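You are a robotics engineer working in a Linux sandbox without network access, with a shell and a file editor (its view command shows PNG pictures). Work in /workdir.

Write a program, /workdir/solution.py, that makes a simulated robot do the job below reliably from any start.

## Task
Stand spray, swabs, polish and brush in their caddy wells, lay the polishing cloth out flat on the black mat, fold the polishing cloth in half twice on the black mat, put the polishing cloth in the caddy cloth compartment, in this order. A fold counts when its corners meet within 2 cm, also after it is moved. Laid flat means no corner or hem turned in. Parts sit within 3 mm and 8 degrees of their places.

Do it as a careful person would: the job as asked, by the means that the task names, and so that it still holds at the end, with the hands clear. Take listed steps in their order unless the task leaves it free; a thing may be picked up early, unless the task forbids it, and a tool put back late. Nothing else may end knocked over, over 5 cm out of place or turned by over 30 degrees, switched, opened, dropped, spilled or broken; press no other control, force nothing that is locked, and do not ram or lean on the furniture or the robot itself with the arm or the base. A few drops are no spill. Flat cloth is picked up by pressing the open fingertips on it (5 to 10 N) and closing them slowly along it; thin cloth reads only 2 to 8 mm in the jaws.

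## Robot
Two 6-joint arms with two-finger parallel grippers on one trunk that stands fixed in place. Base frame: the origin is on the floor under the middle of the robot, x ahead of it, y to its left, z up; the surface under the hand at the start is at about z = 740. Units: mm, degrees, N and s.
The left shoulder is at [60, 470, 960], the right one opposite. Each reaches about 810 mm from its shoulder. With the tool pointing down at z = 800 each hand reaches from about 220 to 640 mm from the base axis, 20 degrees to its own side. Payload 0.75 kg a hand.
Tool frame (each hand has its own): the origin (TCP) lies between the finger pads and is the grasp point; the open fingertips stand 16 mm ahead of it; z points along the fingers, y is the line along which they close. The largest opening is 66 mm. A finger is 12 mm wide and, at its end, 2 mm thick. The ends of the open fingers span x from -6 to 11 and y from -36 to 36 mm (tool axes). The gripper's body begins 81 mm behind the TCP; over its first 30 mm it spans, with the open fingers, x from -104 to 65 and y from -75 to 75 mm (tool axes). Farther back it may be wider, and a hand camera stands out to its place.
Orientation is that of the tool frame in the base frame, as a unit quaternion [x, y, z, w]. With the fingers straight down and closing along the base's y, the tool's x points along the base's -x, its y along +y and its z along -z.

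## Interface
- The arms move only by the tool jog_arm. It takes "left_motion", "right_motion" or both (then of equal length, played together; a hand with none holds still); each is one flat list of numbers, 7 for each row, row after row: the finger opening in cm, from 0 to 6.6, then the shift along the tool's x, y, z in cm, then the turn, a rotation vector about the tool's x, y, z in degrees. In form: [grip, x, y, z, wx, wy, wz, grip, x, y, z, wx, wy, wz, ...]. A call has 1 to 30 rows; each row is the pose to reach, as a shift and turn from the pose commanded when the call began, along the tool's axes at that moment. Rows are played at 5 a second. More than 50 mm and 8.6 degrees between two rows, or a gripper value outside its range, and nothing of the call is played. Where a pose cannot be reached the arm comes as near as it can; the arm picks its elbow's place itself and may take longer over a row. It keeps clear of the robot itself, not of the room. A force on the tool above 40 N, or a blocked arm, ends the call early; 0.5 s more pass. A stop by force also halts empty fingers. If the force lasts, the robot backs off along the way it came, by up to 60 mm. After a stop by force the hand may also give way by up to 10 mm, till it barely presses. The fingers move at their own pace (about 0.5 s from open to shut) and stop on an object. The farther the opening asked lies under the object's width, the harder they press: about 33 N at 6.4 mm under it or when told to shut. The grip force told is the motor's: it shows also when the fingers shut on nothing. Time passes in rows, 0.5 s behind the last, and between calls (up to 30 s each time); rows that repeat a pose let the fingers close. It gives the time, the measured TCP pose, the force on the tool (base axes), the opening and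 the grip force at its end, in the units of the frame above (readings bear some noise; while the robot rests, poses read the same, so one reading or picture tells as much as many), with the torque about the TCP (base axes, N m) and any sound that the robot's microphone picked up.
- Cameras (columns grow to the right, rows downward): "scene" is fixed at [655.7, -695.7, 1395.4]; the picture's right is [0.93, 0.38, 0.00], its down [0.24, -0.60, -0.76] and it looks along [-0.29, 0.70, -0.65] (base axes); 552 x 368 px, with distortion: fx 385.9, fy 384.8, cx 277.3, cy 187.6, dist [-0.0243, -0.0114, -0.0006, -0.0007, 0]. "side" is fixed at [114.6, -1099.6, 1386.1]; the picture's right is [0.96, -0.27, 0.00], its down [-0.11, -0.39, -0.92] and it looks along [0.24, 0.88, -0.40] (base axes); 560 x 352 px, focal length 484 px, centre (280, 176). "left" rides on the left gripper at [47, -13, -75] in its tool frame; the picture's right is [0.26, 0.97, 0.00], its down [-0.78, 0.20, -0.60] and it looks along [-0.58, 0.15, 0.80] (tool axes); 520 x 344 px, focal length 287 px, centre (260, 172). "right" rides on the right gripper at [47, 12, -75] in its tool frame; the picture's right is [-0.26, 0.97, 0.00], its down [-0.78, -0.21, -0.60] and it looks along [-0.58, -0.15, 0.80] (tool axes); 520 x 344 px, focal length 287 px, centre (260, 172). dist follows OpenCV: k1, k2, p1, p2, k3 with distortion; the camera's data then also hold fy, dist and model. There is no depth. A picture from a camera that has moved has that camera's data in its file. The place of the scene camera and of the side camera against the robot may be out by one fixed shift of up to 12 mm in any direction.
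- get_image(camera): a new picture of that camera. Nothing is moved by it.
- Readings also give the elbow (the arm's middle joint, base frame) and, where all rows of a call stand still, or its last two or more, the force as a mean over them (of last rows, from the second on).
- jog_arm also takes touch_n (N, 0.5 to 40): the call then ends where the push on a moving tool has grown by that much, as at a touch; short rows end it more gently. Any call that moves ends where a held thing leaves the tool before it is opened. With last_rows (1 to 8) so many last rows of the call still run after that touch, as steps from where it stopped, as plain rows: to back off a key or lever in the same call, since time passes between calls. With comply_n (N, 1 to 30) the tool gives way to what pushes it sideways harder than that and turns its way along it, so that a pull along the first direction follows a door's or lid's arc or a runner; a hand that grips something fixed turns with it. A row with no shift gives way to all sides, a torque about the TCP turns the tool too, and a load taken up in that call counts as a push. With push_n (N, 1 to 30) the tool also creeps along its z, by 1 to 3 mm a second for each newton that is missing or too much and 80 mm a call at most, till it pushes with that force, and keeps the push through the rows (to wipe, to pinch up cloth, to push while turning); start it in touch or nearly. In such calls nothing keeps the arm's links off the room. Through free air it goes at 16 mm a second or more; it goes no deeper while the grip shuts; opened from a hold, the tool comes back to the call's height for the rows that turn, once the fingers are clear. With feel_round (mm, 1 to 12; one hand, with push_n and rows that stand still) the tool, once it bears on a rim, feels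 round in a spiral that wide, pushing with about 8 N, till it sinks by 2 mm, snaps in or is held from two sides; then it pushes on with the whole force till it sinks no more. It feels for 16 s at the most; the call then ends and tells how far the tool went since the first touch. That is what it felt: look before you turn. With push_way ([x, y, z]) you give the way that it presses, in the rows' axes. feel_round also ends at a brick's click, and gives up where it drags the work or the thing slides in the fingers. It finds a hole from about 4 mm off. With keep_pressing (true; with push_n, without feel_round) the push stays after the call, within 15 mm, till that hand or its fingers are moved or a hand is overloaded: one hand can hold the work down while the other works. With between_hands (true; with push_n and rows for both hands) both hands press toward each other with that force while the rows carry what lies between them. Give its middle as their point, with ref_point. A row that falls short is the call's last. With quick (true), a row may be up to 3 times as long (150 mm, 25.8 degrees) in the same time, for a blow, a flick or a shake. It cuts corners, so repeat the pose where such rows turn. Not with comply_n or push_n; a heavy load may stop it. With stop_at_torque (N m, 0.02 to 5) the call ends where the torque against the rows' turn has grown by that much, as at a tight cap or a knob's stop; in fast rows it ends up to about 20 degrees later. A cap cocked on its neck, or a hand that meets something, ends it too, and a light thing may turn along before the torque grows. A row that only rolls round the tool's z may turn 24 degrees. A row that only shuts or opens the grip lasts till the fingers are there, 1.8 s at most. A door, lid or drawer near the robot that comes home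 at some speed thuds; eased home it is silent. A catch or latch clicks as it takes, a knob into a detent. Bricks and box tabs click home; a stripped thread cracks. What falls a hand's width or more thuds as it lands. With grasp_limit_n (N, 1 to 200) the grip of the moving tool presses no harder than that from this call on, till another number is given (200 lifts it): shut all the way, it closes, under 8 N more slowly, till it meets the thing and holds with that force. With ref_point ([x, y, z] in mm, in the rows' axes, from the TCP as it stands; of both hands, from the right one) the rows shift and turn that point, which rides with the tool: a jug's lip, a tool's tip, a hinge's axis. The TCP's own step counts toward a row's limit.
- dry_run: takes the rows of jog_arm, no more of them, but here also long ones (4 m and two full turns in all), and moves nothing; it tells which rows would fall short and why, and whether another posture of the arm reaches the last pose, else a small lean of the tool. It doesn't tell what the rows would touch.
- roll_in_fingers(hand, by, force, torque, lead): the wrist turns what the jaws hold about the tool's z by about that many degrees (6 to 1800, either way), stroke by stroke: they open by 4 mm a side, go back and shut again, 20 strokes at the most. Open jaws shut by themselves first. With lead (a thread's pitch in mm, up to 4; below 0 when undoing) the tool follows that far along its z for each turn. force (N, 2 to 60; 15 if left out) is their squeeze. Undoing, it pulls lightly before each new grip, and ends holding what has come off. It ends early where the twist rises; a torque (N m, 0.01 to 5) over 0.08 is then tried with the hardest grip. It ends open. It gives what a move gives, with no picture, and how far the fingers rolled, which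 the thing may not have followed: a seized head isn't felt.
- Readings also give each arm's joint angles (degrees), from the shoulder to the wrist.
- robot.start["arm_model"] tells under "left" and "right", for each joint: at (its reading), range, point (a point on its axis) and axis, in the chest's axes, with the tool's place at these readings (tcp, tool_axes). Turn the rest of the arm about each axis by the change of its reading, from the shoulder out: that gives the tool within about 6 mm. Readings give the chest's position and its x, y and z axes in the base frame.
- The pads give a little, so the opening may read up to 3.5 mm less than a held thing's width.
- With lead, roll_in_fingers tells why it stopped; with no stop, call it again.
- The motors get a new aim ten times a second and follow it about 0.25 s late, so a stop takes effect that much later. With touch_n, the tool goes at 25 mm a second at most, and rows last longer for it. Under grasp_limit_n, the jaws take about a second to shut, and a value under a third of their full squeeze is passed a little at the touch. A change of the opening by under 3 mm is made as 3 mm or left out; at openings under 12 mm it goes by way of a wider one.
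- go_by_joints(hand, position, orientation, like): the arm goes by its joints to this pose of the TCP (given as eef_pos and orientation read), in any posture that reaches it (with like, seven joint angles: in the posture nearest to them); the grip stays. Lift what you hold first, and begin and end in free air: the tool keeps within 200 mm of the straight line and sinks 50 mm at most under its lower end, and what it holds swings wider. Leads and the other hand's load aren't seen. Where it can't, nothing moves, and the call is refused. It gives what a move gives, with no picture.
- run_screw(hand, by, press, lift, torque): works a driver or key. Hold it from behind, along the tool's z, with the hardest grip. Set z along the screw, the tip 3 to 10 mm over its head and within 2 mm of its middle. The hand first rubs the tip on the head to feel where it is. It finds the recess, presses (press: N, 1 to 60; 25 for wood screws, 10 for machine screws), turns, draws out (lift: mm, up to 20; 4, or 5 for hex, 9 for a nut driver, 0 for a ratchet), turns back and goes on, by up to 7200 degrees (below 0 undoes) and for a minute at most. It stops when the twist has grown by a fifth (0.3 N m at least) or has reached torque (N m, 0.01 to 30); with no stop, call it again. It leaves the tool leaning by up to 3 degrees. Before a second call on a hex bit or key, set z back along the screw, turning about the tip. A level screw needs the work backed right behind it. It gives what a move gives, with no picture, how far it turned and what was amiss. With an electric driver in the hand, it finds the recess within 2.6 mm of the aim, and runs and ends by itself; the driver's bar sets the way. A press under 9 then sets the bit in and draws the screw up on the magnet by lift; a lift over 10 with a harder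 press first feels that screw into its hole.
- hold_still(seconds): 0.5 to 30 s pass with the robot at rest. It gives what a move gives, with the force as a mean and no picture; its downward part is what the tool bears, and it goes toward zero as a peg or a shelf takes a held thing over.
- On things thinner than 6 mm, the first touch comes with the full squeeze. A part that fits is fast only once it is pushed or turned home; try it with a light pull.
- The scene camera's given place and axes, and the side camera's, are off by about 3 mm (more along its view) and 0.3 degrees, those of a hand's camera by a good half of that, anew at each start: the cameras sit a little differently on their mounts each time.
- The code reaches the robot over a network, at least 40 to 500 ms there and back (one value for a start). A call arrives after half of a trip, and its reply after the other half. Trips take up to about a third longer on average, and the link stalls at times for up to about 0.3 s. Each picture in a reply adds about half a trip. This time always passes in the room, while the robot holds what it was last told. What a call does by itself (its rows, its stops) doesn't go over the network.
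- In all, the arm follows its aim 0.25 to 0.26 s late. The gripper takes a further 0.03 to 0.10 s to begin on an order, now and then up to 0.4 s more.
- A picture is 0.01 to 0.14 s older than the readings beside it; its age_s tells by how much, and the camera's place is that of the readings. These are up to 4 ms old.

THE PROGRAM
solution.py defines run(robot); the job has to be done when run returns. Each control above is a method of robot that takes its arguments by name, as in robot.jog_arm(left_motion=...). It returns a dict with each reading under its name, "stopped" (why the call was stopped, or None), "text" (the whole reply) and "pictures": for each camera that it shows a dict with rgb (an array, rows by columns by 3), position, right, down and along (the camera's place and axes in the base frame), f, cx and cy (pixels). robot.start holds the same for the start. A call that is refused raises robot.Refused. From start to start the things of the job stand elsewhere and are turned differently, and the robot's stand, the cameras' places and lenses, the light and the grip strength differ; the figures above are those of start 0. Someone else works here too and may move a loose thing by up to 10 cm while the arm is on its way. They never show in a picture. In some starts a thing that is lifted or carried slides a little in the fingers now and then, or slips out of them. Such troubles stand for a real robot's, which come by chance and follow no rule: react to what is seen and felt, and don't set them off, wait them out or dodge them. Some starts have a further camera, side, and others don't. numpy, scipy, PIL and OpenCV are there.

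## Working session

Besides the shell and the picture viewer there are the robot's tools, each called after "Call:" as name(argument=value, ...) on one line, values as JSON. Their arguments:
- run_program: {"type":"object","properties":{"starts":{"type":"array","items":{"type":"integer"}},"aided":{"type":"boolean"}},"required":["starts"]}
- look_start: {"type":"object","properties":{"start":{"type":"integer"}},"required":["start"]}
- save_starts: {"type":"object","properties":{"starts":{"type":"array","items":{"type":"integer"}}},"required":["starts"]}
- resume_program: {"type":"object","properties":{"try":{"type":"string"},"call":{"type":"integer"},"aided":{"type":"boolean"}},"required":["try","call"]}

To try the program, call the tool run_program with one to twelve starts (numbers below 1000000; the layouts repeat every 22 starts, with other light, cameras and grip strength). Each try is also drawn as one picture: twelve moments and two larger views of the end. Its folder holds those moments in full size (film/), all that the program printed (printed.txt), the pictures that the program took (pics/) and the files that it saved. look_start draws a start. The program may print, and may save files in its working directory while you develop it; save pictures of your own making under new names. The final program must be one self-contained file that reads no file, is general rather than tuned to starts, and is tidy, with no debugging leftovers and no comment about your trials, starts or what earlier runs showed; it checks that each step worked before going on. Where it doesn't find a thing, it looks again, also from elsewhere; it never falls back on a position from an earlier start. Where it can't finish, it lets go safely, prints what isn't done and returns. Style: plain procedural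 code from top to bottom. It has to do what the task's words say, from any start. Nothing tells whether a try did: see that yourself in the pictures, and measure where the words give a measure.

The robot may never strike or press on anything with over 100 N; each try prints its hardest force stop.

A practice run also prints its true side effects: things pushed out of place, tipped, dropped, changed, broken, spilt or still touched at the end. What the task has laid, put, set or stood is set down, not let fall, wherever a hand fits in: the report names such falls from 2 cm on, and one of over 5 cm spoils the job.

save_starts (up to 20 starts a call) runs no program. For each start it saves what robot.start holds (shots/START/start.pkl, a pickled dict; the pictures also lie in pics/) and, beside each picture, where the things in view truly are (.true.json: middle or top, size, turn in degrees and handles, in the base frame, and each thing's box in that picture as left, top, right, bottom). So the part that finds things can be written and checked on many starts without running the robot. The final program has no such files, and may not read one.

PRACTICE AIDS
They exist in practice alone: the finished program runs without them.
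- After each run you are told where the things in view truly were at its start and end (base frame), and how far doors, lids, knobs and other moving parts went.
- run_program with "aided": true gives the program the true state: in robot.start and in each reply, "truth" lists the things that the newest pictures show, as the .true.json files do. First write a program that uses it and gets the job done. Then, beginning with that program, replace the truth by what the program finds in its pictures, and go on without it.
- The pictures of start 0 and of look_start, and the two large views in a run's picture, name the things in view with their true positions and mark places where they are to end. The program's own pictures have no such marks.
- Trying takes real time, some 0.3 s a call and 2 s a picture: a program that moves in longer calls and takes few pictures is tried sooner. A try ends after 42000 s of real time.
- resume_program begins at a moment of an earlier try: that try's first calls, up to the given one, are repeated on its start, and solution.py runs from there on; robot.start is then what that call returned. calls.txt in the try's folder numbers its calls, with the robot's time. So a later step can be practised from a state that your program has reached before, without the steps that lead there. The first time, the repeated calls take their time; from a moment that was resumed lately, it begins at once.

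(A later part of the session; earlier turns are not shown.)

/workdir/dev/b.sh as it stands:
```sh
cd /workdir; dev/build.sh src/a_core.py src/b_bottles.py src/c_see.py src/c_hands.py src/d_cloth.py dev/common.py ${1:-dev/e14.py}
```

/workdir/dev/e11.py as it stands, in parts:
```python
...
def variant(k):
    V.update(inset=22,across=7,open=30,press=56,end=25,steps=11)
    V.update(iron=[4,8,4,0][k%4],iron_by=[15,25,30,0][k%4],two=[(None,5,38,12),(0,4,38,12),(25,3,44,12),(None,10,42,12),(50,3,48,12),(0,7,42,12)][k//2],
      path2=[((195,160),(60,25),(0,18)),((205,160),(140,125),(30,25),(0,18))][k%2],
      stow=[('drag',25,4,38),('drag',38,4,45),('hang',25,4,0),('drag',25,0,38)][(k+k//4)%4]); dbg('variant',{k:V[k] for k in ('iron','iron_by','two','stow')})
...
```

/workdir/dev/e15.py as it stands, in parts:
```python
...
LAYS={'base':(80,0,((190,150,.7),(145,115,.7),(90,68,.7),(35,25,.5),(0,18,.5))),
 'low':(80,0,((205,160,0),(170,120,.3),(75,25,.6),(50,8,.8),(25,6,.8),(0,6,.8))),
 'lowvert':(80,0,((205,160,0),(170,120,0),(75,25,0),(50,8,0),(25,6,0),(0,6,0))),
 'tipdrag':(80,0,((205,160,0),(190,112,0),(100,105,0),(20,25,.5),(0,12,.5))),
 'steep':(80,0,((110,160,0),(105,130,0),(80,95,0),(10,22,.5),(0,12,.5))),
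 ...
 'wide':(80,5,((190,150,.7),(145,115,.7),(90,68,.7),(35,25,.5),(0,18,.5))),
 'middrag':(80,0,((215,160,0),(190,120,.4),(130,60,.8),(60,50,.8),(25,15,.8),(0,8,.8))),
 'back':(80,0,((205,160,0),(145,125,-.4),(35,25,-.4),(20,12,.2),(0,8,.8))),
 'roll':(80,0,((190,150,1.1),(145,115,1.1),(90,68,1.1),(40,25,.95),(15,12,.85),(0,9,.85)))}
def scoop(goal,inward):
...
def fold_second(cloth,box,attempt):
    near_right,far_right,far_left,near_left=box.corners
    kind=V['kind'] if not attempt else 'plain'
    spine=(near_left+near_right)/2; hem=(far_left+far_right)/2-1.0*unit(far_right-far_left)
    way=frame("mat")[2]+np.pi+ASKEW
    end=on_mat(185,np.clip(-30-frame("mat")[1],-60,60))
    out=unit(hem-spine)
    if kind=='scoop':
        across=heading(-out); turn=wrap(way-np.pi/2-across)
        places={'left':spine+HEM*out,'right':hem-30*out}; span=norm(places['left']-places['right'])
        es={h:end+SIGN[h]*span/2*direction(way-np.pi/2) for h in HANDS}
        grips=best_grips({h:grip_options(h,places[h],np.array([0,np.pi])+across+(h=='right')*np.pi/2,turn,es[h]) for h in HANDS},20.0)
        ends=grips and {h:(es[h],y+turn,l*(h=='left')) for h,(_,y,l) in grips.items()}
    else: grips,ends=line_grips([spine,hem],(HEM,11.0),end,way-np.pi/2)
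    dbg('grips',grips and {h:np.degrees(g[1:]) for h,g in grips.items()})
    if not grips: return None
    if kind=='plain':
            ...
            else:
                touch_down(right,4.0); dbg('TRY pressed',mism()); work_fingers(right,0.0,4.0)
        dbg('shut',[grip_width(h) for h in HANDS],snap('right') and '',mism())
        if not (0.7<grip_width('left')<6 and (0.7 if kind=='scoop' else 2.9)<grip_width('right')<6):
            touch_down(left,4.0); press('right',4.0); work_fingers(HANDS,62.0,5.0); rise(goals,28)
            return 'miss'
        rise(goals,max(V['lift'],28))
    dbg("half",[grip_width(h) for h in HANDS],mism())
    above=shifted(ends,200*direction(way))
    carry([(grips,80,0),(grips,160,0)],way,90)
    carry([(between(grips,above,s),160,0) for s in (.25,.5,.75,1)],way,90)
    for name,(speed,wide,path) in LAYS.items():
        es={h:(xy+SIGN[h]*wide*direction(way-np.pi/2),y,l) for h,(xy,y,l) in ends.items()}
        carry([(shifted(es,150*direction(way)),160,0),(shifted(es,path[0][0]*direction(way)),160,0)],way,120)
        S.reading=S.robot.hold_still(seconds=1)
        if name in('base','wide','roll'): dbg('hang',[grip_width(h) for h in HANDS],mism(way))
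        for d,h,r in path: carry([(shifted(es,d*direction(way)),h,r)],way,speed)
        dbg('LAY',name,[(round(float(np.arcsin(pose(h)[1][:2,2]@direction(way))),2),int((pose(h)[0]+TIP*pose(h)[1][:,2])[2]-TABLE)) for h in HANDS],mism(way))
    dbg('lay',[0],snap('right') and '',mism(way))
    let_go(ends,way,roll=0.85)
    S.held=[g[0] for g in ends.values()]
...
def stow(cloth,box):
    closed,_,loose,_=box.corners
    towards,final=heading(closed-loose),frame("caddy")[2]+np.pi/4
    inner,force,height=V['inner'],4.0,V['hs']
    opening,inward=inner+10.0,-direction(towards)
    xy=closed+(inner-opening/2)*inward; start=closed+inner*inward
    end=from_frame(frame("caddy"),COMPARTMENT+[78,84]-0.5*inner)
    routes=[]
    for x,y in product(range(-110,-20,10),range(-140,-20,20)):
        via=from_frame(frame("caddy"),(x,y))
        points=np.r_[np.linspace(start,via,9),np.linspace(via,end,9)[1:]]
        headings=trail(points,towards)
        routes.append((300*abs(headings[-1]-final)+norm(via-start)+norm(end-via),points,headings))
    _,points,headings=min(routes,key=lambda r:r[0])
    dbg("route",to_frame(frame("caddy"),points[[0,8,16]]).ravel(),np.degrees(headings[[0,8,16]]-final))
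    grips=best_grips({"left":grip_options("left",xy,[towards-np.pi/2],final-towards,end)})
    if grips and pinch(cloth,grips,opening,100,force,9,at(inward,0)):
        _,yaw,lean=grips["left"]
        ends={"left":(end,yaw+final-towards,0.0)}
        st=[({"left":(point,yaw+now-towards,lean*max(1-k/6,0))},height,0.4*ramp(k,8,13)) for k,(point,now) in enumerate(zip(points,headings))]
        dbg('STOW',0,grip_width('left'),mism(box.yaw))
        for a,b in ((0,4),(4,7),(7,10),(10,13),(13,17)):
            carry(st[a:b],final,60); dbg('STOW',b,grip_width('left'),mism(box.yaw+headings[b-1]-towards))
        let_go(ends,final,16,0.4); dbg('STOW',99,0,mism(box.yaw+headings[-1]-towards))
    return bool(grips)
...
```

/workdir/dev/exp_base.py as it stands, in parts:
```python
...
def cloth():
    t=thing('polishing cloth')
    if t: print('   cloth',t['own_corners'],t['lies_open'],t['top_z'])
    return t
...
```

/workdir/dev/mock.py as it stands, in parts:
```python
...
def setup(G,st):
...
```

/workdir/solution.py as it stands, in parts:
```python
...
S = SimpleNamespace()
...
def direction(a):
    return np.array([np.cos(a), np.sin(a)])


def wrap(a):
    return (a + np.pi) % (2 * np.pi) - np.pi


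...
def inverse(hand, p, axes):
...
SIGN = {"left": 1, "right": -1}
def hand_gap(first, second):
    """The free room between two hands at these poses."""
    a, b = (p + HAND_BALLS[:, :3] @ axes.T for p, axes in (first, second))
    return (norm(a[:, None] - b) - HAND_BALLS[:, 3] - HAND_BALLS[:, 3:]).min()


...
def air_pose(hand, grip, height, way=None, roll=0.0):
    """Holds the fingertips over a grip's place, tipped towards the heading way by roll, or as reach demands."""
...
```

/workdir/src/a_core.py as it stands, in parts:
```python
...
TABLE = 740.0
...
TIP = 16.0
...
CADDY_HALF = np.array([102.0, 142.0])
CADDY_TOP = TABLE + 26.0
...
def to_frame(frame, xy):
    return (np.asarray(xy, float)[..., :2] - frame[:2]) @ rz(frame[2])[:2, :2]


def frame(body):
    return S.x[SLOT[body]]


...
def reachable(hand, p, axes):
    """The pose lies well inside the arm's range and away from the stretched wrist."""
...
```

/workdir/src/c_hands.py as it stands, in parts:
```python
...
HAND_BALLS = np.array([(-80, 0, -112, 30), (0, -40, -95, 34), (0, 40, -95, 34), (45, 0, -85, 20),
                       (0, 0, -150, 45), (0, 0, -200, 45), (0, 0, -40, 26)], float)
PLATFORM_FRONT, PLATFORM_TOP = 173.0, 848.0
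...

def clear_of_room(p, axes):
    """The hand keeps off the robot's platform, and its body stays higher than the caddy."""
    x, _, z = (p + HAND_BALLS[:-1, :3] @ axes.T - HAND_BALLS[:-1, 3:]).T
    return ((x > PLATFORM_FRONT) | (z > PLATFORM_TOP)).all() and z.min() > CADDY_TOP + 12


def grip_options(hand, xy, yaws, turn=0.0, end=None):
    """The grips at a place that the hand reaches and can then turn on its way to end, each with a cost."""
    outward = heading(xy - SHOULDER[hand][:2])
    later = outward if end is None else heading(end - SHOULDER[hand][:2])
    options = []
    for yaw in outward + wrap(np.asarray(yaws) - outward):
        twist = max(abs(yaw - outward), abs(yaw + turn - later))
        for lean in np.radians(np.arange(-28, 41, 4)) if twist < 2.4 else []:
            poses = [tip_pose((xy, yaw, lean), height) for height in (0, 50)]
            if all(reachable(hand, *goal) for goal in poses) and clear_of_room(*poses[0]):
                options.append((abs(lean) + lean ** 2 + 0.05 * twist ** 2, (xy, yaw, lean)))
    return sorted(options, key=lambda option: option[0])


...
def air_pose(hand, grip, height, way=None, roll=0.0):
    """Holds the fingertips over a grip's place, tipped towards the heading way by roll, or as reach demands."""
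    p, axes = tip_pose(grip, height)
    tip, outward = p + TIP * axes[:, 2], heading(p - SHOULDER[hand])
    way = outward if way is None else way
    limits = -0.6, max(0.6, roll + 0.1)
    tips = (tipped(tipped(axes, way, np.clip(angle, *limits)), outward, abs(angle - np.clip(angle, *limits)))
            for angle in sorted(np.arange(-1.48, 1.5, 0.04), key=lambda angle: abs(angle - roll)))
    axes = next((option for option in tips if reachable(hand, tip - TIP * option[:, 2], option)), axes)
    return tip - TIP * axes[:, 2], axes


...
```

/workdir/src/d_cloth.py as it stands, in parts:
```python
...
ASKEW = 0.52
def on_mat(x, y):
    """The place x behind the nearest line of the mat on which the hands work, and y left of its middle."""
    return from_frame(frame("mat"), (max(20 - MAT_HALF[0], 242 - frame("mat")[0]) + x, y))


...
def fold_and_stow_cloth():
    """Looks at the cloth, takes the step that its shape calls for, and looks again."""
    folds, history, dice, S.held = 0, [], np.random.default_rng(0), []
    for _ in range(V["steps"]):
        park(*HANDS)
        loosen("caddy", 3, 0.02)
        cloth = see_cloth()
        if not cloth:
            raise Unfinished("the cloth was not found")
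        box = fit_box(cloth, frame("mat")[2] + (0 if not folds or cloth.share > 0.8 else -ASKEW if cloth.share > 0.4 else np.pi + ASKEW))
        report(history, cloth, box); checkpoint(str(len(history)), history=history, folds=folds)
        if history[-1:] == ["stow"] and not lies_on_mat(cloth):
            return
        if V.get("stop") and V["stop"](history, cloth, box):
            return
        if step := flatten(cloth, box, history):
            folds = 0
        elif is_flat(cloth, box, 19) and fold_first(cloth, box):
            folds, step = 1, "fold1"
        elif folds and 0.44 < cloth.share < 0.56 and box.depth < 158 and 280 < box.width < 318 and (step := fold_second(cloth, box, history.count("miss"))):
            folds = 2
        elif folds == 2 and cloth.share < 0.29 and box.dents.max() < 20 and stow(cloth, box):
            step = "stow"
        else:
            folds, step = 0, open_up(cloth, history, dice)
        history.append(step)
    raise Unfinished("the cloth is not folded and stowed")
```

```bash
cd /workdir; cp src/c_hands.py dev/bak_c_hands_033.py; cp src/d_cloth.py dev/bak_d_cloth_033.py; grep -h '\] route' runs/033_*/dbg.txt | cut -c1-100
python3 - <<'E'
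import re
p='/workdir/src/c_hands.py'; s=open(p).read()
a=s.index('def clear_of_room'); b=s.index('def grip_options')
s=s[:a]+'''def clear_of_room(p, axes, lowest=CADDY_TOP):
    """The hand's body keeps off the robot's platform and the caddy, and elsewhere well above lowest."""
    middles, radii = p + HAND_BALLS[:-1, :3] @ axes.T, HAND_BALLS[:-1, 3:]
    over_caddy = (np.abs(to_frame(frame("caddy"), middles)) < CADDY_HALF + radii).all(1)
    x, _, z = (middles - radii).T
    return (z > np.where(x < PLATFORM_FRONT, PLATFORM_TOP, np.where(over_caddy, CADDY_TOP, lowest) + 12)).all()


'''+s[b:]
s=s.replace('''    axes = next((option for option in tips if reachable(hand, tip - TIP * option[:, 2], option)), axes)
    return tip - TIP * axes[:, 2], axes
''','''    poses = ((tip - TIP * option[:, 2], option) for option in tips)
    return next((goal for goal in poses if reachable(hand, *goal) and (height > 60 or clear_of_room(*goal, TABLE))), (p, axes))
''')
open(p,'w').write(s)
p='/workdir/dev/e15.py'; s=open(p).read()
s=s.replace('''way=frame("mat")[2]+np.pi+ASKEW
    end=on_mat(185,np.clip(-30-frame("mat")[1],-60,60))''','''way=frame("mat")[2]-ASKEW
    end=on_mat(420-on_mat(0,0)[0],np.clip(-20-frame("mat")[1],-60,60))''')
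s=s.replace('way-np.pi/2','way+np.pi/2').replace('closed,_,loose,_=box.corners','_,loose,_,closed=box.corners')
s=s.replace('range(-110,-20,10),range(-140,-20,20)','range(-150,-20,10),range(-160,-20,20)')
open(p,'w').write(s)
p='/workdir/src/d_cloth.py'; s=open(p).read()
s=s.replace("(0 if not folds or cloth.share > 0.8 else -ASKEW if cloth.share > 0.4 else np.pi + ASKEW)","(0 if not folds or cloth.share > 0.8 else -ASKEW)")
open(p,'w').write(s)
E
sh dev/b.sh dev/e15.py; for s in 55 121; do timeout 250 python3 dev/t_mock.py $s | cut -c1-200 | tail -6;  sed -E 's/np\.float64\(([-0-9.]+)\)/\1/g' view/mock.txt | grep -E 'grips|LAY|route' | tail -13 | cut -c1-100; done
```

```text
[349 t495] route [ -53.7 -255.   -50.   -40.    63.    29. ] [31.4 41.7  8.4]
[429 t754] route [ -43.5 -299.7  -60.   -40.    63.    29. ] [30.7 46.5  7.9]
[454 t604] route [ -28.2 -247.   -40.   -40.    63.    29. ] [22.8 43.2 11.8]
[390 t522] route [ -49.4 -255.2  -50.   -40.    63.    29. ] [26.2 41.7  8.4]
[295 t540] route [ -48.3 -248.5  -50.   -40.    63.    29. ] [26.4 41.7  8.4]
[347 t465] route [ -48.3 -237.9  -50.   -40.    63.    29. ] [30.2 42.2  8.6]
[347 t475] route [ -44.  -245.2  -50.   -40.    63.    29. ] [30.  43.4  9.2]
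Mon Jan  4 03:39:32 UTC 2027
  call 169 ['hands close -16', 'hands close -22', 'hands close -26'] [1796, 1656, 1759, 1279, 232, 208]
  call 172 ['hands close -12', 'hands close -20', 'hands close -26'] [1796, 1656, 1756, 1279, 232, 208]
  call 180 ['hands close -26', 'hands close -28', 'left d560.0 q[-40  40  40 -40  40 100]'] [1796, 1656, 1759, 1279, 232, 208]
  call 187 ['hands close -14', 'hands close -18', 'hands close -20'] [1796, 1656, 1756, 1279, 232, 208]
  call 201 ['hands close -26', 'hands close -28', 'left d600.0 q[-40  60   0 -40  40 100]'] [1796, 1656, 1759, 1279, 232, 208]
   t 355 calls 216 cpu 4
[0 t194] grips {'left': array([-32.4,  24. ]), 'right': array([147.6,  28. ])}
[0 t242] LAY base [(0.44, 21), (0.48, 18)] 
[0 t253] LAY low [(0.51, 9), (0.8, 6)] 
[0 t265] LAY lowvert [(0.0, 9), (0.0, 6)] 
[0 t276] LAY tipdrag [(0.44, 15), (0.48, 12)] 
[0 t284] LAY steep [(0.44, 15), (0.48, 12)] 
[0 t290] LAY fast [(0.54, 15), (0.6, 12)] 
[0 t302] LAY wide [(0.44, 21), (0.48, 18)] 
[0 t313] LAY middrag [(0.54, 11), (0.8, 8)] 
[0 t325] LAY back [(0.54, 11), (0.8, 8)] 
[0 t337] LAY roll [(0.54, 12), (0.84, 9)] 
  call 145 ['left d600.0 q[-40  60   0 -60  40 100]', 'left d620.0 q[-40  60   0 -60  60 100]', 'left d640.0 q[-40  60   0 -40  60 100]'] [1796, 1656, 1756, 1279, 232, 208]
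  call 147 ['left d600.0 q[-40  60  20 -60  40 100]', 'left d620.0 q[-40  60   0 -60  60 100]', 'left d640.0 q[-40  60   0 -40  60 100]'] [1796, 1656, 1759, 1279, 232, 208]
  call 154 ['left d600.0 q[-40  60   0 -40  60 100]', 'left d620.0 q[-40  60   0 -40  60  80]', 'left d640.0 q[-40  60   0 -40  60  80]'] [1796, 1656, 1759, 1279, 232, 208]
  call 161 ['left d580.0 q[-40  60  20 -40  60 100]', 'left d600.0 q[-40  60   0 -40  60  80]', 'left d620.0 q[-40  60   0 -40  60  80]'] [1796, 1656, 1759, 1279, 232, 208]
  call 182 ['left d600.0 q[-40  60   0 -60  40 100]', 'left d620.0 q[-40  60   0 -40  60 100]', 'left d660.0 q[-40  60   0 -40  60 100]'] [1796, 1656, 1759, 1279, 232, 208]
   t 353 calls 215 cpu 4
[0 t194] grips {'left': array([-32.4,  36. ]), 'right': array([57.6,  0. ])}
[0 t238] LAY base [(0.38, 23), (0.48, 18)] 
[0 t249] LAY low [(0.38, 11), (0.8, 6)] 
[0 t261] LAY lowvert [(0.0, 11), (0.0, 6)] 
[0 t271] LAY tipdrag [(0.38, 17), (0.48, 12)] 
[0 t280] LAY steep [(0.38, 17), (0.48, 11)] 
[0 t286] LAY fast [(0.41, 17), (0.6, 12)] 
[0 t298] LAY wide [(0.38, 23), (0.48, 18)] 
[0 t310] LAY middrag [(0.38, 13), (0.8, 8)] 
[0 t322] LAY back [(0.38, 13), (0.8, 8)] 
[0 t335] LAY roll [(0.41, 14), (0.84, 9)] 
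```

```bash
cd /workdir; cat > dev/t_roll.py <<'E'
exec(open('dev/mock.py').read())
G={}; os.getcwd=lambda:'start55'; exec(compile(open('/workdir/solution.py').read(),'sol','exec'),G); m,T=setup(G,11); S=G['S']; globals().update({k:v for k,v in G.items() if k[0]!='_'})
for cx,cy in ((471,-85),(504,-5),(420,-120)):
  S.x[30:33]=[cx,cy,0]; S.x[33:36]=[cx,cy+345,0]
  for wd in (180,190):
   for y in (-30,-60):
    for ll,rl in ((24,0),(24,16),(24,24)):
        way=np.radians(wd); end=np.array([max(cx-235+160,400),y]); out=[]
        for d,h,r in ((190,150,.3),(0,7,.85)):
            P=[]
            for hand,lean in (('left',ll),('right',-rl)):
                g=(end+d*direction(way)+SIGN[hand]*67*direction(way-np.pi/2),wrap(way+np.pi/2),np.radians(lean))
                p,a=air_pose(hand,g,h,way,r); P.append((p,a))
                out.append('%s%.2f q5 %d'%('' if reachable(hand,p,a) else 'X',np.arctan2(a[:2,2]@direction(way),-a[2,2]),np.degrees(inverse(hand,p,a))[5]))
            out.append(int(hand_gap(*P)))
        print(cx,cy,wd,y,ll,rl,out)
E
python3 dev/t_roll.py | tr -d "'"
```

```text
Traceback (most recent call last):
  File "/workdir/dev/t_roll.py", line 4, in <module>
    S.x[30:33]=[cx,cy,0]; S.x[33:36]=[cx,cy+345,0]
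    ^^^
AttributeError: 'types.SimpleNamespace' object has no attribute 'x'
```

```bash
cd /workdir; sed -i "s/S=G\['S'\]; globals/S=G['S']; G['begin'](m); globals/" dev/t_roll.py; python3 dev/t_roll.py | tr -d "'"
```

```text
471 -85 180 -30 24 0 [0.28 q5 45, 0.28 q5 145, 30, 0.60 q5 56, 0.52 q5 127, 30]
471 -85 180 -30 24 16 [0.28 q5 45, 0.28 q5 135, 43, 0.60 q5 56, 0.68 q5 122, 44]
471 -85 180 -30 24 24 [0.28 q5 45, 0.28 q5 126, 57, 0.60 q5 56, 0.80 q5 120, 60]
471 -85 180 -60 24 0 [0.28 q5 41, 0.28 q5 142, 30, 0.48 q5 54, 0.60 q5 123, 31]
471 -85 180 -60 24 16 [0.28 q5 41, 0.28 q5 132, 43, 0.48 q5 54, 0.76 q5 119, 50]
471 -85 180 -60 24 24 [0.28 q5 41, 0.28 q5 123, 57, 0.48 q5 54, 0.84 q5 117, 66]
471 -85 190 -30 24 0 [0.28 q5 29, 0.28 q5 133, 30, 0.56 q5 55, 0.40 q5 120, 32]
471 -85 190 -30 24 16 [0.28 q5 29, 0.28 q5 122, 43, 0.56 q5 55, 0.56 q5 115, 43]
471 -85 190 -30 24 24 [0.28 q5 29, 0.28 q5 113, 57, 0.56 q5 55, 0.60 q5 112, 57]
471 -85 190 -60 24 0 [0.28 q5 26, 0.28 q5 130, 30, 0.68 q5 48, 0.52 q5 117, 31]
471 -85 190 -60 24 16 [0.28 q5 26, 0.28 q5 118, 43, 0.68 q5 48, 0.64 q5 113, 43]
471 -85 190 -60 24 24 [0.28 q5 26, 0.28 q5 110, 57, 0.68 q5 48, 0.68 q5 110, 56]
504 -5 180 -30 24 0 [0.28 q5 47, 0.28 q5 142, 30, 0.48 q5 56, 0.40 q5 127, 30]
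504 -5 180 -30 24 16 [0.28 q5 47, 0.28 q5 132, 43, 0.48 q5 56, 0.56 q5 121, 44]
504 -5 180 -30 24 24 [0.28 q5 47, 0.28 q5 124, 57, 0.48 q5 56, 0.64 q5 118, 59]
504 -5 180 -60 24 0 [0.28 q5 43, 0.28 q5 140, 30, 0.36 q5 54, 0.48 q5 123, 31]
504 -5 180 -60 24 16 [0.28 q5 43, 0.28 q5 129, 43, 0.36 q5 54, 0.64 q5 119, 50]
504 -5 180 -60 24 24 [0.28 q5 43, 0.28 q5 120, 57, 0.36 q5 54, 0.72 q5 116, 66]
504 -5 190 -30 24 0 [0.28 q5 32, 0.28 q5 130, 30, 0.64 q5 50, 0.28 q5 119, 40]
504 -5 190 -30 24 16 [0.28 q5 32, 0.28 q5 119, 43, 0.64 q5 50, 0.44 q5 114, 46]
504 -5 190 -30 24 24 [0.28 q5 32, 0.28 q5 111, 57, 0.64 q5 50, 0.48 q5 110, 58]
504 -5 190 -60 24 0 [0.28 q5 28, 0.28 q5 127, 30, 0.52 q5 48, 0.40 q5 116, 31]
504 -5 190 -60 24 16 [0.28 q5 28, 0.28 q5 116, 43, 0.52 q5 48, 0.52 q5 112, 43]
504 -5 190 -60 24 24 [0.28 q5 28, 0.28 q5 108, 57, 0.52 q5 48, 0.56 q5 109, 57]
420 -120 180 -30 24 0 [0.28 q5 45, 0.28 q5 145, 30, 0.56 q5 57, 0.52 q5 127, 30]
420 -120 180 -30 24 16 [0.28 q5 45, 0.28 q5 135, 43, 0.56 q5 57, 0.68 q5 122, 44]
420 -120 180 -30 24 24 [0.28 q5 45, 0.28 q5 126, 57, 0.56 q5 57, 0.80 q5 120, 61]
420 -120 180 -60 24 0 [0.28 q5 41, 0.28 q5 142, 30, 0.48 q5 54, 0.60 q5 123, 31]
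420 -120 180 -60 24 16 [0.28 q5 41, 0.28 q5 132, 43, 0.48 q5 54, 0.76 q5 119, 50]
420 -120 180 -60 24 24 [0.28 q5 41, 0.28 q5 123, 57, 0.48 q5 54, 0.84 q5 117, 66]
420 -120 190 -30 24 0 [0.28 q5 29, 0.28 q5 133, 30, 0.56 q5 55, 0.40 q5 120, 32]
420 -120 190 -30 24 16 [0.28 q5 29, 0.28 q5 122, 43, 0.56 q5 55, 0.56 q5 115, 43]
420 -120 190 -30 24 24 [0.28 q5 29, 0.28 q5 113, 57, 0.56 q5 55, 0.60 q5 112, 57]
420 -120 190 -60 24 0 [0.28 q5 26, 0.28 q5 130, 30, 0.56 q5 50, 0.52 q5 117, 30]
420 -120 190 -60 24 16 [0.28 q5 26, 0.28 q5 118, 43, 0.56 q5 50, 0.64 q5 113, 44]
420 -120 190 -60 24 24 [0.28 q5 26, 0.28 q5 110, 57, 0.56 q5 50, 0.68 q5 110, 58]
```

```bash
cd /workdir; cp dev/bak_d_cloth_033.py src/d_cloth.py; python3 - <<'E'
p='/workdir/dev/e15.py'; s=open(p).read()
s=s.replace('''way=frame("mat")[2]-ASKEW
    end=on_mat(420-on_mat(0,0)[0],np.clip(-20-frame("mat")[1],-60,60))''','''way=np.pi+0.03
    end=on_mat(max(150,400-on_mat(0,0)[0]),np.clip(-45-frame("mat")[1],-60,80))''')
s=s.replace('way+np.pi/2','way-np.pi/2').replace('_,loose,_,closed=box.corners','closed,_,loose,_=box.corners')
s=s.replace("direction(way-np.pi/2),y,l) for h,(xy,y,l) in ends.items()}","direction(way-np.pi/2),y,l-0.35*(name=='lean' and h=='right' and kind!='scoop')) for h,(xy,y,l) in ends.items()}")
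s=s.replace(" 'roll':(80"," 'lean':(80,4,((205,160,0),(170,120,.3),(75,25,.6),(50,8,.85),(25,6,.85),(0,6,.85))),\n 'roll':(80")
s=s.replace('(205,160','(195,160').replace('(215,160','(195,160').replace('(190,112','(185,112').replace('(190,120','(180,120').replace('200*direction','185*direction')
open(p,'w').write(s)
p='/workdir/src/d_cloth.py'; s=open(p).read()
s=s.replace("if cloth.share > 0.4 else np.pi + ASKEW)","if cloth.share > 0.4 else np.pi)")
open(p,'w').write(s)
E
sh dev/b.sh dev/e15.py; for s in 55 121; do timeout 250 python3 dev/t_mock.py $s | cut -c1-200 | tail -8;  sed -E 's/np\.float64\(([-0-9.]+)\)/\1/g' view/mock.txt | grep -E 'grips|LAY|route' | tail -13 | cut -c10-100 | tr '\n' ' '; done
```

```text
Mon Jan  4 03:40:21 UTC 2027
   draw raw_flat 65.79 {'left': (([-30. , 134.1]), ([65.9, -2.4])), 'right': (([ -14. , -134.1]), ([65.5, -4.2]))}
   laid 205 {'left': (array([438.,  75.]), array([-93.,   0.])), 'right': (array([ 422., -211.]), array([87.,  0.]))}
  call 128 ['hands close 16'] [1797, 1656, 1734, 1229, 1193, 232, 208]
  call 129 ['hands close 14'] [1797, 1656, 1734, 1229, 1193, 232, 208]
  call 130 ['hands close 12'] [1797, 1656, 1734, 1229, 1193, 232, 208]
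  call 133 ['hands close 14', 'hands close 18'] [1797, 1656, 1738, 1237, 232, 208]
  call 197 ['trunk left'] [1797, 1656, 1760, 1279, 232, 208]
   t 349 calls 223 cpu 4
grips {'left': array([-32.4,  24. ]), 'right': array([-32.4,   0. ])} LAY base [(0.44, 21), (0.48, 18)]  LAY low [(0.51, 9), (0.48, 6)]  LAY lowvert [(0.0, 9), (0.0, 6)]  LAY tipdrag [(0.44, 15), (0.48, 12)]  LAY steep [(0.44, 15), (0.48, 11)]  LAY fast [(0.51, 15), (0.52, 12)]  LAY wide [(0.44, 21), (0.48, 18)]  LAY middrag [(0.51, 11), (0.48, 8)]  LAY back [(0.51, 11), (0.48, 8)]  LAY lean [(0.51, 9), (0.67, 8)]  LAY roll [(0.51, 12), (0.48, 9)]     laid 360 {'left': (array([309.,  30.]), array([-65.,   0.])), 'right': (array([ 457., -206.]), array([132.,   0.]))}
   draw raw_flat 65.79 {'left': (([-30. , 134.1]), ([65.9, -2.4])), 'right': (([ -14. , -134.1]), ([65.5, -4.2]))}
   laid 205 {'left': (array([438.,  75.]), array([-93.,   0.])), 'right': (array([ 422., -211.]), array([87.,  0.]))}
  call 127 ['hands close 18'] [1797, 1656, 1734, 1229, 1193, 232, 208]
  call 128 ['hands close 16'] [1797, 1656, 1734, 1229, 1193, 232, 208]
  call 129 ['hands close 14'] [1797, 1656, 1734, 1229, 1193, 232, 208]
  call 196 ['trunk right'] [1797, 1656, 1760, 1279, 232, 208]
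   t 344 calls 222 cpu 4
grips {'left': array([-32.4,  36. ]), 'right': array([57.6,  0. ])} LAY base [(0.38, 23), (0.48, 18)]  LAY low [(0.44, 11), (0.44, 6)]  LAY lowvert [(0.0, 11), (0.0, 6)]  LAY tipdrag [(0.38, 17), (0.48, 12)]  LAY steep [(0.38, 17), (0.48, 12)]  LAY fast [(0.47, 17), (0.48, 12)]  LAY wide [(0.38, 23), (0.48, 18)]  LAY middrag [(0.47, 13), (0.44, 8)]  LAY back [(0.47, 13), (0.44, 8)]  LAY lean [(0.44, 11), (0.48, 6)]  LAY roll [(0.5, 14), (0.44, 9)]  
```

Call:
run_program(starts=[55,77,99,121,143,165,187,209,231,253,275,297], aided=true)

```text
start 55: the program ran to its end; ended at 734 s after 480 calls; force stops 0; side effects: none; picture: runs/034_start55/film.png
truly, at the start (base frame, mm): spray bottle middle [332.0, 174.0, 791.0], turned 32.0 degrees; swab tube middle [333.0, 430.0, 781.0], turned -113.0 degrees; polish bottle middle [333.0, 301.0, 777.0], turned -166.0 degrees; lens brush middle [298.0, 376.0, 780.0], turned -84.0 degrees; polishing cloth middle [520.0, -192.0, 753.0], its own corners [[526.0, -79.0, 741.0], [533.0, -176.0, 741.0], [573.0, -352.0, 741.0], [392.0, -190.0, 741.0]], 37% lying open; black mat top [471.0, -85.0, 740.0], turned -93.0 degrees; caddy cloth compartment top [489.0, 220.0, 744.0], turned -93.0 degrees; disc care caddy middle [492.0, 260.0, 753.0], turned -93.0 degrees
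truly, at the end (base frame, mm): spray bottle middle [332.0, 174.0, 791.0], turned 32.0 degrees; swab tube middle [333.0, 430.0, 781.0], turned -113.0 degrees; polish bottle middle [333.0, 301.0, 777.0], turned -166.0 degrees; lens brush middle [298.0, 376.0, 780.0], turned -84.0 degrees; polishing cloth middle [507.0, 226.0, 748.0], its own corners [[444.0, 147.0, 746.0], [445.0, 152.0, 755.0], [437.0, 156.0, 750.0], [441.0, 150.0, 747.0]], 26% lying open; black mat top [471.0, -85.0, 740.0], turned -93.0 degrees; caddy cloth compartment top [489.0, 220.0, 744.0], turned -93.0 degrees; disc care caddy middle [492.0, 260.0, 753.0], turned -93.0 degrees

start 77: the program ran to its end; ended at 700 s after 478 calls; force stops 1, the hardest at 40 N; side effects: none; picture: runs/034_start77/film.png
truly, at the start (base frame, mm): spray bottle middle [332.0, 174.0, 791.0], turned 32.0 degrees; swab tube middle [333.0, 430.0, 781.0], turned -113.0 degrees; polish bottle middle [333.0, 301.0, 777.0], turned -166.0 degrees; lens brush middle [298.0, 376.0, 780.0], turned -84.0 degrees; polishing cloth middle [520.0, -192.0, 753.0], its own corners [[526.0, -79.0, 741.0], [533.0, -176.0, 741.0], [573.0, -352.0, 741.0], [392.0, -190.0, 741.0]], 37% lying open; black mat top [471.0, -85.0, 740.0], turned -93.0 degrees; caddy cloth compartment top [489.0, 220.0, 744.0], turned -93.0 degrees; disc care caddy middle [492.0, 260.0, 753.0], turned -93.0 degrees
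truly, at the end (base frame, mm): spray bottle middle [332.0, 174.0, 791.0], turned 32.0 degrees; swab tube middle [333.0, 430.0, 781.0], turned -113.0 degrees; polish bottle middle [333.0, 301.0, 777.0], turned -166.0 degrees; lens brush middle [298.0, 376.0, 780.0], turned -84.0 degrees; polishing cloth middle [508.0, 229.0, 750.0], its own corners [[452.0, 151.0, 746.0], [450.0, 150.0, 752.0], [447.0, 153.0, 746.0], [433.0, 161.0, 748.0]], 25% lying open; black mat top [471.0, -85.0, 740.0], turned -93.0 degrees; caddy cloth compartment top [489.0, 220.0, 744.0], turned -93.0 degrees; disc care caddy middle [492.0, 260.0, 753.0], turned -93.0 degrees

start 99: the program ran to its end; ended at 600 s after 441 calls; force stops 0; side effects: none; picture: runs/034_start99/film.png
truly, at the start (base frame, mm): spray bottle middle [332.0, 174.0, 791.0], turned 32.0 degrees; swab tube middle [333.0, 430.0, 781.0], turned -113.0 degrees; polish bottle middle [333.0, 301.0, 777.0], turned -166.0 degrees; lens brush middle [298.0, 376.0, 780.0], turned -84.0 degrees; polishing cloth middle [520.0, -192.0, 753.0], its own corners [[526.0, -79.0, 741.0], [533.0, -176.0, 741.0], [573.0, -352.0, 741.0], [392.0, -190.0, 741.0]], 37% lying open; black mat top [471.0, -85.0, 740.0], turned -93.0 degrees; caddy cloth compartment top [489.0, 220.0, 744.0], turned -93.0 degrees; disc care caddy middle [492.0, 260.0, 753.0], turned -93.0 degrees
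truly, at the end (base frame, mm): spray bottle middle [332.0, 174.0, 791.0], turned 32.0 degrees; swab tube middle [333.0, 430.0, 781.0], turned -113.0 degrees; polish bottle middle [333.0, 301.0, 777.0], turned -166.0 degrees; lens brush middle [298.0, 376.0, 780.0], turned -84.0 degrees; polishing cloth middle [498.0, 218.0, 749.0], its own corners [[431.0, 140.0, 745.0], [428.0, 152.0, 754.0], [428.0, 151.0, 749.0], [419.0, 153.0, 747.0]], 27% lying open; black mat top [471.0, -85.0, 740.0], turned -93.0 degrees; caddy cloth compartment top [489.0, 220.0, 744.0], turned -93.0 degrees; disc care caddy middle [492.0, 260.0, 753.0], turned -93.0 degrees

start 121: the program ran to its end; ended at 970 s after 551 calls; force stops 0; side effects: none; picture: runs/034_start121/film.png
truly, at the start (base frame, mm): spray bottle middle [332.0, 174.0, 791.0], turned 32.0 degrees; swab tube middle [333.0, 430.0, 781.0], turned -113.0 degrees; polish bottle middle [333.0, 301.0, 777.0], turned -166.0 degrees; lens brush middle [298.0, 376.0, 780.0], turned -84.0 degrees; polishing cloth middle [520.0, -191.0, 753.0], its own corners [[526.0, -79.0, 741.0], [533.0, -176.0, 741.0], [574.0, -352.0, 741.0], [392.0, -190.0, 741.0]], 37% lying open; black mat top [471.0, -85.0, 740.0], turned -93.0 degrees; caddy cloth compartment top [489.0, 220.0, 744.0], turned -93.0 degrees; disc care caddy middle [491.0, 260.0, 753.0], turned -93.0 degrees
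truly, at the end (base frame, mm): spray bottle middle [332.0, 174.0, 791.0], turned 32.0 degrees; swab tube middle [333.0, 430.0, 781.0], turned -113.0 degrees; polish bottle middle [333.0, 301.0, 777.0], turned -166.0 degrees; lens brush middle [298.0, 376.0, 780.0], turned -84.0 degrees; polishing cloth middle [489.0, -40.0, 752.0], its own corners [[431.0, -50.0, 741.0], [536.0, -154.0, 754.0], [542.0, -157.0, 748.0], [412.0, -81.0, 752.0]], 25% lying open; black mat top [471.0, -85.0, 740.0], turned -93.0 degrees; caddy cloth compartment top [489.0, 220.0, 744.0], turned -93.0 degrees; disc care caddy middle [491.0, 260.0, 753.0], turned -93.0 degrees
)
<run_path>.Unfinished: the cloth is not folded and stowed

start 143: the program ran to its end; ended at 625 s after 394 calls; force stops 0; side effects: none; picture: runs/034_start143/film.png
truly, at the start (base frame, mm): spray bottle middle [332.0, 174.0, 791.0], turned 32.0 degrees; swab tube middle [333.0, 430.0, 781.0], turned -113.0 degrees; polish bottle middle [333.0, 301.0, 777.0], turned -166.0 degrees; lens brush middle [298.0, 376.0, 780.0], turned -84.0 degrees; polishing cloth middle [520.0, -191.0, 753.0], its own corners [[526.0, -79.0, 741.0], [533.0, -176.0, 741.0], [574.0, -352.0, 741.0], [392.0, -190.0, 741.0]], 37% lying open; black mat top [471.0, -85.0, 740.0], turned -93.0 degrees; caddy cloth compartment top [489.0, 220.0, 744.0], turned -93.0 degrees; disc care caddy middle [491.0, 260.0, 753.0], turned -93.0 degrees
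truly, at the end (base frame, mm): spray bottle middle [332.0, 174.0, 791.0], turned 32.0 degrees; swab tube middle [333.0, 430.0, 781.0], turned -113.0 degrees; polish bottle middle [333.0, 301.0, 777.0], turned -166.0 degrees; lens brush middle [298.0, 376.0, 780.0], turned -84.0 degrees; polishing cloth middle [334.0, -13.0, 747.0], its own corners [[276.0, -111.0, 741.0], [277.0, -111.0, 743.0], [219.0, 35.0, 746.0], [310.0, 17.0, 741.0]], 33% lying open; black mat top [471.0, -85.0, 740.0], turned -93.0 degrees; caddy cloth compartment top [489.0, 220.0, 744.0], turned -93.0 degrees; disc care caddy middle [491.0, 260.0, 753.0], turned -93.0 degrees

start 165: the program ran to its end; ended at 605 s after 393 calls; force stops 0; side effects: none; picture: runs/034_start165/film.png
truly, at the start (base frame, mm): spray bottle middle [332.0, 174.0, 791.0], turned 32.0 degrees; swab tube middle [333.0, 430.0, 781.0], turned -113.0 degrees; polish bottle middle [333.0, 301.0, 777.0], turned -166.0 degrees; lens brush middle [298.0, 376.0, 780.0], turned -84.0 degrees; polishing cloth middle [520.0, -191.0, 753.0], its own corners [[526.0, -79.0, 741.0], [533.0, -176.0, 741.0], [574.0, -352.0, 741.0], [392.0, -190.0, 741.0]], 37% lying open; black mat top [471.0, -85.0, 740.0], turned -93.0 degrees; caddy cloth compartment top [489.0, 220.0, 744.0], turned -93.0 degrees; disc care caddy middle [491.0, 260.0, 753.0], turned -93.0 degrees
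truly, at the end (base frame, mm): spray bottle middle [332.0, 174.0, 791.0], turned 32.0 degrees; swab tube middle [333.0, 430.0, 781.0], turned -113.0 degrees; polish bottle middle [333.0, 301.0, 777.0], turned -166.0 degrees; lens brush middle [298.0, 376.0, 780.0], turned -84.0 degrees; polishing cloth middle [357.0, -36.0, 744.0], its own corners [[285.0, -102.0, 741.0], [292.0, -109.0, 746.0], [285.0, -105.0, 742.0], [263.0, -82.0, 743.0]], 27% lying open; black mat top [471.0, -85.0, 740.0], turned -93.0 degrees; caddy cloth compartment top [489.0, 220.0, 744.0], turned -93.0 degrees; disc care caddy middle [491.0, 260.0, 753.0], turned -93.0 degrees

start 187: the program ran to its end; ended at 595 s after 434 calls; force stops 0; side effects: none; picture: runs/034_start187/film.png
truly, at the start (base frame, mm): spray bottle middle [332.0, 174.0, 791.0], turned 32.0 degrees; swab tube middle [333.0, 430.0, 781.0], turned -113.0 degrees; polish bottle middle [333.0, 301.0, 777.0], turned -166.0 degrees; lens brush middle [298.0, 376.0, 780.0], turned -84.0 degrees; polishing cloth middle [520.0, -192.0, 753.0], its own corners [[526.0, -79.0, 741.0], [533.0, -176.0, 741.0], [573.0, -352.0, 741.0], [392.0, -190.0, 741.0]], 37% lying open; black mat top [471.0, -85.0, 740.0], turned -93.0 degrees; caddy cloth compartment top [489.0, 220.0, 744.0], turned -93.0 degrees; disc care caddy middle [492.0, 260.0, 753.0], turned -93.0 degrees
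truly, at the end (base frame, mm): spray bottle middle [332.0, 174.0, 791.0], turned 32.0 degrees; swab tube middle [333.0, 430.0, 781.0], turned -113.0 degrees; polish bottle middle [333.0, 301.0, 777.0], turned -166.0 degrees; lens brush middle [298.0, 376.0, 780.0], turned -84.0 degrees; polishing cloth middle [362.0, -51.0, 744.0], its own corners [[300.0, -117.0, 741.0], [315.0, -144.0, 741.0], [294.0, -134.0, 741.0], [296.0, -116.0, 744.0]], 29% lying open; black mat top [471.0, -85.0, 740.0], turned -93.0 degrees; caddy cloth compartment top [489.0, 220.0, 744.0], turned -93.0 degrees; disc care caddy middle [492.0, 260.0, 753.0], turned -93.0 degrees

start 209: the program ran to its end; ended at 583 s after 393 calls; force stops 0; side effects: none; picture: runs/034_start209/film.png
truly, at the start (base frame, mm): spray bottle middle [332.0, 174.0, 791.0], turned 32.0 degrees; swab tube middle [333.0, 430.0, 781.0], turned -113.0 degrees; polish bottle middle [333.0, 301.0, 777.0], turned -166.0 degrees; lens brush middle [298.0, 376.0, 780.0], turned -84.0 degrees; polishing cloth middle [520.0, -192.0, 753.0], its own corners [[526.0, -79.0, 741.0], [533.0, -176.0, 741.0], [573.0, -352.0, 741.0], [392.0, -190.0, 741.0]], 37% lying open; black mat top [471.0, -85.0, 740.0], turned -93.0 degrees; caddy cloth compartment top [489.0, 220.0, 744.0], turned -93.0 degrees; disc care caddy middle [492.0, 260.0, 753.0], turned -93.0 degrees
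truly, at the end (base frame, mm): spray bottle middle [332.0, 174.0, 791.0], turned 32.0 degrees; swab tube middle [333.0, 430.0, 781.0], turned -113.0 degrees; polish bottle middle [333.0, 301.0, 777.0], turned -166.0 degrees; lens brush middle [298.0, 376.0, 780.0], turned -84.0 degrees; polishing cloth middle [360.0, -59.0, 748.0], its own corners [[322.0, -136.0, 741.0], [329.0, -146.0, 747.0], [330.0, -150.0, 741.0], [299.0, -139.0, 741.0]], 24% lying open; black mat top [471.0, -85.0, 740.0], turned -93.0 degrees; caddy cloth compartment top [489.0, 220.0, 744.0], turned -93.0 degrees; disc care caddy middle [492.0, 260.0, 753.0], turned -93.0 degrees

start 231: the program ran to its end; ended at 391 s after 303 calls; force stops 0; side effects: none; picture: runs/034_start231/film.png
truly, at the start (base frame, mm): spray bottle middle [332.0, 174.0, 791.0], turned 32.0 degrees; swab tube middle [333.0, 430.0, 781.0], turned -113.0 degrees; polish bottle middle [333.0, 301.0, 777.0], turned -166.0 degrees; lens brush middle [298.0, 376.0, 780.0], turned -84.0 degrees; polishing cloth middle [520.0, -192.0, 753.0], its own corners [[526.0, -79.0, 741.0], [533.0, -176.0, 741.0], [573.0, -352.0, 741.0], [392.0, -190.0, 741.0]], 37% lying open; black mat top [471.0, -85.0, 740.0], turned -93.0 degrees; caddy cloth compartment top [489.0, 220.0, 744.0], turned -93.0 degrees; disc care caddy middle [492.0, 260.0, 753.0], turned -93.0 degrees
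truly, at the end (base frame, mm): spray bottle middle [332.0, 174.0, 791.0], turned 32.0 degrees; swab tube middle [333.0, 430.0, 781.0], turned -113.0 degrees; polish bottle middle [333.0, 301.0, 777.0], turned -166.0 degrees; lens brush middle [298.0, 376.0, 780.0], turned -84.0 degrees; polishing cloth middle [376.0, -106.0, 745.0], its own corners [[498.0, -14.0, 742.0], [340.0, -256.0, 744.0], [340.0, -252.0, 741.0], [496.0, -7.0, 742.0]], 45% lying open; black mat top [471.0, -85.0, 740.0], turned -93.0 degrees; caddy cloth compartment top [489.0, 220.0, 744.0], turned -93.0 degrees; disc care caddy middle [492.0, 260.0, 753.0], turned -93.0 degrees

start 253: the program ran to its end; ended at 668 s after 481 calls; force stops 0; side effects: none; picture: runs/034_start253/film.png
truly, at the start (base frame, mm): spray bottle middle [332.0, 174.0, 791.0], turned 32.0 degrees; swab tube middle [333.0, 430.0, 781.0], turned -113.0 degrees; polish bottle middle [333.0, 301.0, 777.0], turned -166.0 degrees; lens brush middle [298.0, 376.0, 780.0], turned -84.0 degrees; polishing cloth middle [520.0, -192.0, 753.0], its own corners [[526.0, -79.0, 741.0], [533.0, -176.0, 741.0], [573.0, -352.0, 741.0], [392.0, -190.0, 741.0]], 37% lying open; black mat top [471.0, -85.0, 740.0], turned -93.0 degrees; caddy cloth compartment top [489.0, 220.0, 744.0], turned -93.0 degrees; disc care caddy middle [492.0, 260.0, 753.0], turned -93.0 degrees
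truly, at the end (base frame, mm): spray bottle middle [332.0, 174.0, 791.0], turned 32.0 degrees; swab tube middle [333.0, 430.0, 781.0], turned -113.0 degrees; polish bottle middle [333.0, 301.0, 777.0], turned -166.0 degrees; lens brush middle [298.0, 376.0, 780.0], turned -84.0 degrees; polishing cloth middle [505.0, 246.0, 756.0], its own corners [[441.0, 181.0, 750.0], [457.0, 215.0, 768.0], [433.0, 207.0, 762.0], [434.0, 190.0, 751.0]], 22% lying open; black mat top [471.0, -85.0, 740.0], turned -93.0 degrees; caddy cloth compartment top [489.0, 220.0, 744.0], turned -93.0 degrees; disc care caddy middle [492.0, 260.0, 753.0], turned -93.0 degrees

start 275: the program ran to its end; ended at 666 s after 440 calls; force stops 0; side effects: none; picture: runs/034_start275/film.png
truly, at the start (base frame, mm): spray bottle middle [332.0, 174.0, 791.0], turned 32.0 degrees; swab tube middle [333.0, 430.0, 781.0], turned -113.0 degrees; polish bottle middle [333.0, 301.0, 777.0], turned -166.0 degrees; lens brush middle [298.0, 376.0, 780.0], turned -84.0 degrees; polishing cloth middle [520.0, -192.0, 753.0], its own corners [[526.0, -79.0, 741.0], [533.0, -176.0, 741.0], [573.0, -352.0, 741.0], [392.0, -190.0, 741.0]], 37% lying open; black mat top [471.0, -85.0, 740.0], turned -93.0 degrees; caddy cloth compartment top [489.0, 220.0, 744.0], turned -93.0 degrees; disc care caddy middle [492.0, 260.0, 753.0], turned -93.0 degrees
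truly, at the end (base frame, mm): spray bottle middle [332.0, 174.0, 791.0], turned 32.0 degrees; swab tube middle [333.0, 430.0, 781.0], turned -113.0 degrees; polish bottle middle [333.0, 301.0, 777.0], turned -166.0 degrees; lens brush middle [298.0, 376.0, 780.0], turned -84.0 degrees; polishing cloth middle [500.0, 230.0, 751.0], its own corners [[438.0, 151.0, 746.0], [435.0, 165.0, 758.0], [425.0, 171.0, 755.0], [427.0, 160.0, 754.0]], 26% lying open; black mat top [471.0, -85.0, 740.0], turned -93.0 degrees; caddy cloth compartment top [489.0, 220.0, 744.0], turned -93.0 degrees; disc care caddy middle [492.0, 260.0, 753.0], turned -93.0 degrees

start 297: the program ran to its end; ended at 566 s after 401 calls; force stops 0; side effects: none; picture: runs/034_start297/film.png
truly, at the start (base frame, mm): spray bottle middle [332.0, 174.0, 791.0], turned 32.0 degrees; swab tube middle [333.0, 430.0, 781.0], turned -113.0 degrees; polish bottle middle [333.0, 301.0, 777.0], turned -166.0 degrees; lens brush middle [298.0, 376.0, 780.0], turned -84.0 degrees; polishing cloth middle [520.0, -192.0, 753.0], its own corners [[526.0, -79.0, 741.0], [533.0, -176.0, 741.0], [573.0, -352.0, 741.0], [392.0, -190.0, 741.0]], 37% lying open; black mat top [471.0, -85.0, 740.0], turned -93.0 degrees; caddy cloth compartment top [489.0, 220.0, 744.0], turned -93.0 degrees; disc care caddy middle [492.0, 260.0, 753.0], turned -93.0 degrees
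truly, at the end (base frame, mm): spray bottle middle [332.0, 174.0, 791.0], turned 32.0 degrees; swab tube middle [333.0, 430.0, 781.0], turned -113.0 degrees; polish bottle middle [333.0, 301.0, 777.0], turned -166.0 degrees; lens brush middle [298.0, 376.0, 780.0], turned -84.0 degrees; polishing cloth middle [340.0, -25.0, 749.0], its own corners [[316.0, -132.0, 742.0], [298.0, -131.0, 741.0], [218.0, -4.0, 739.0], [312.0, -2.0, 741.0]], 31% lying open; black mat top [471.0, -85.0, 740.0], turned -93.0 degrees; caddy cloth compartment top [489.0, 220.0, 744.0], turned -93.0 degrees; disc care caddy middle [492.0, 260.0, 753.0], turned -93.0 degrees
```

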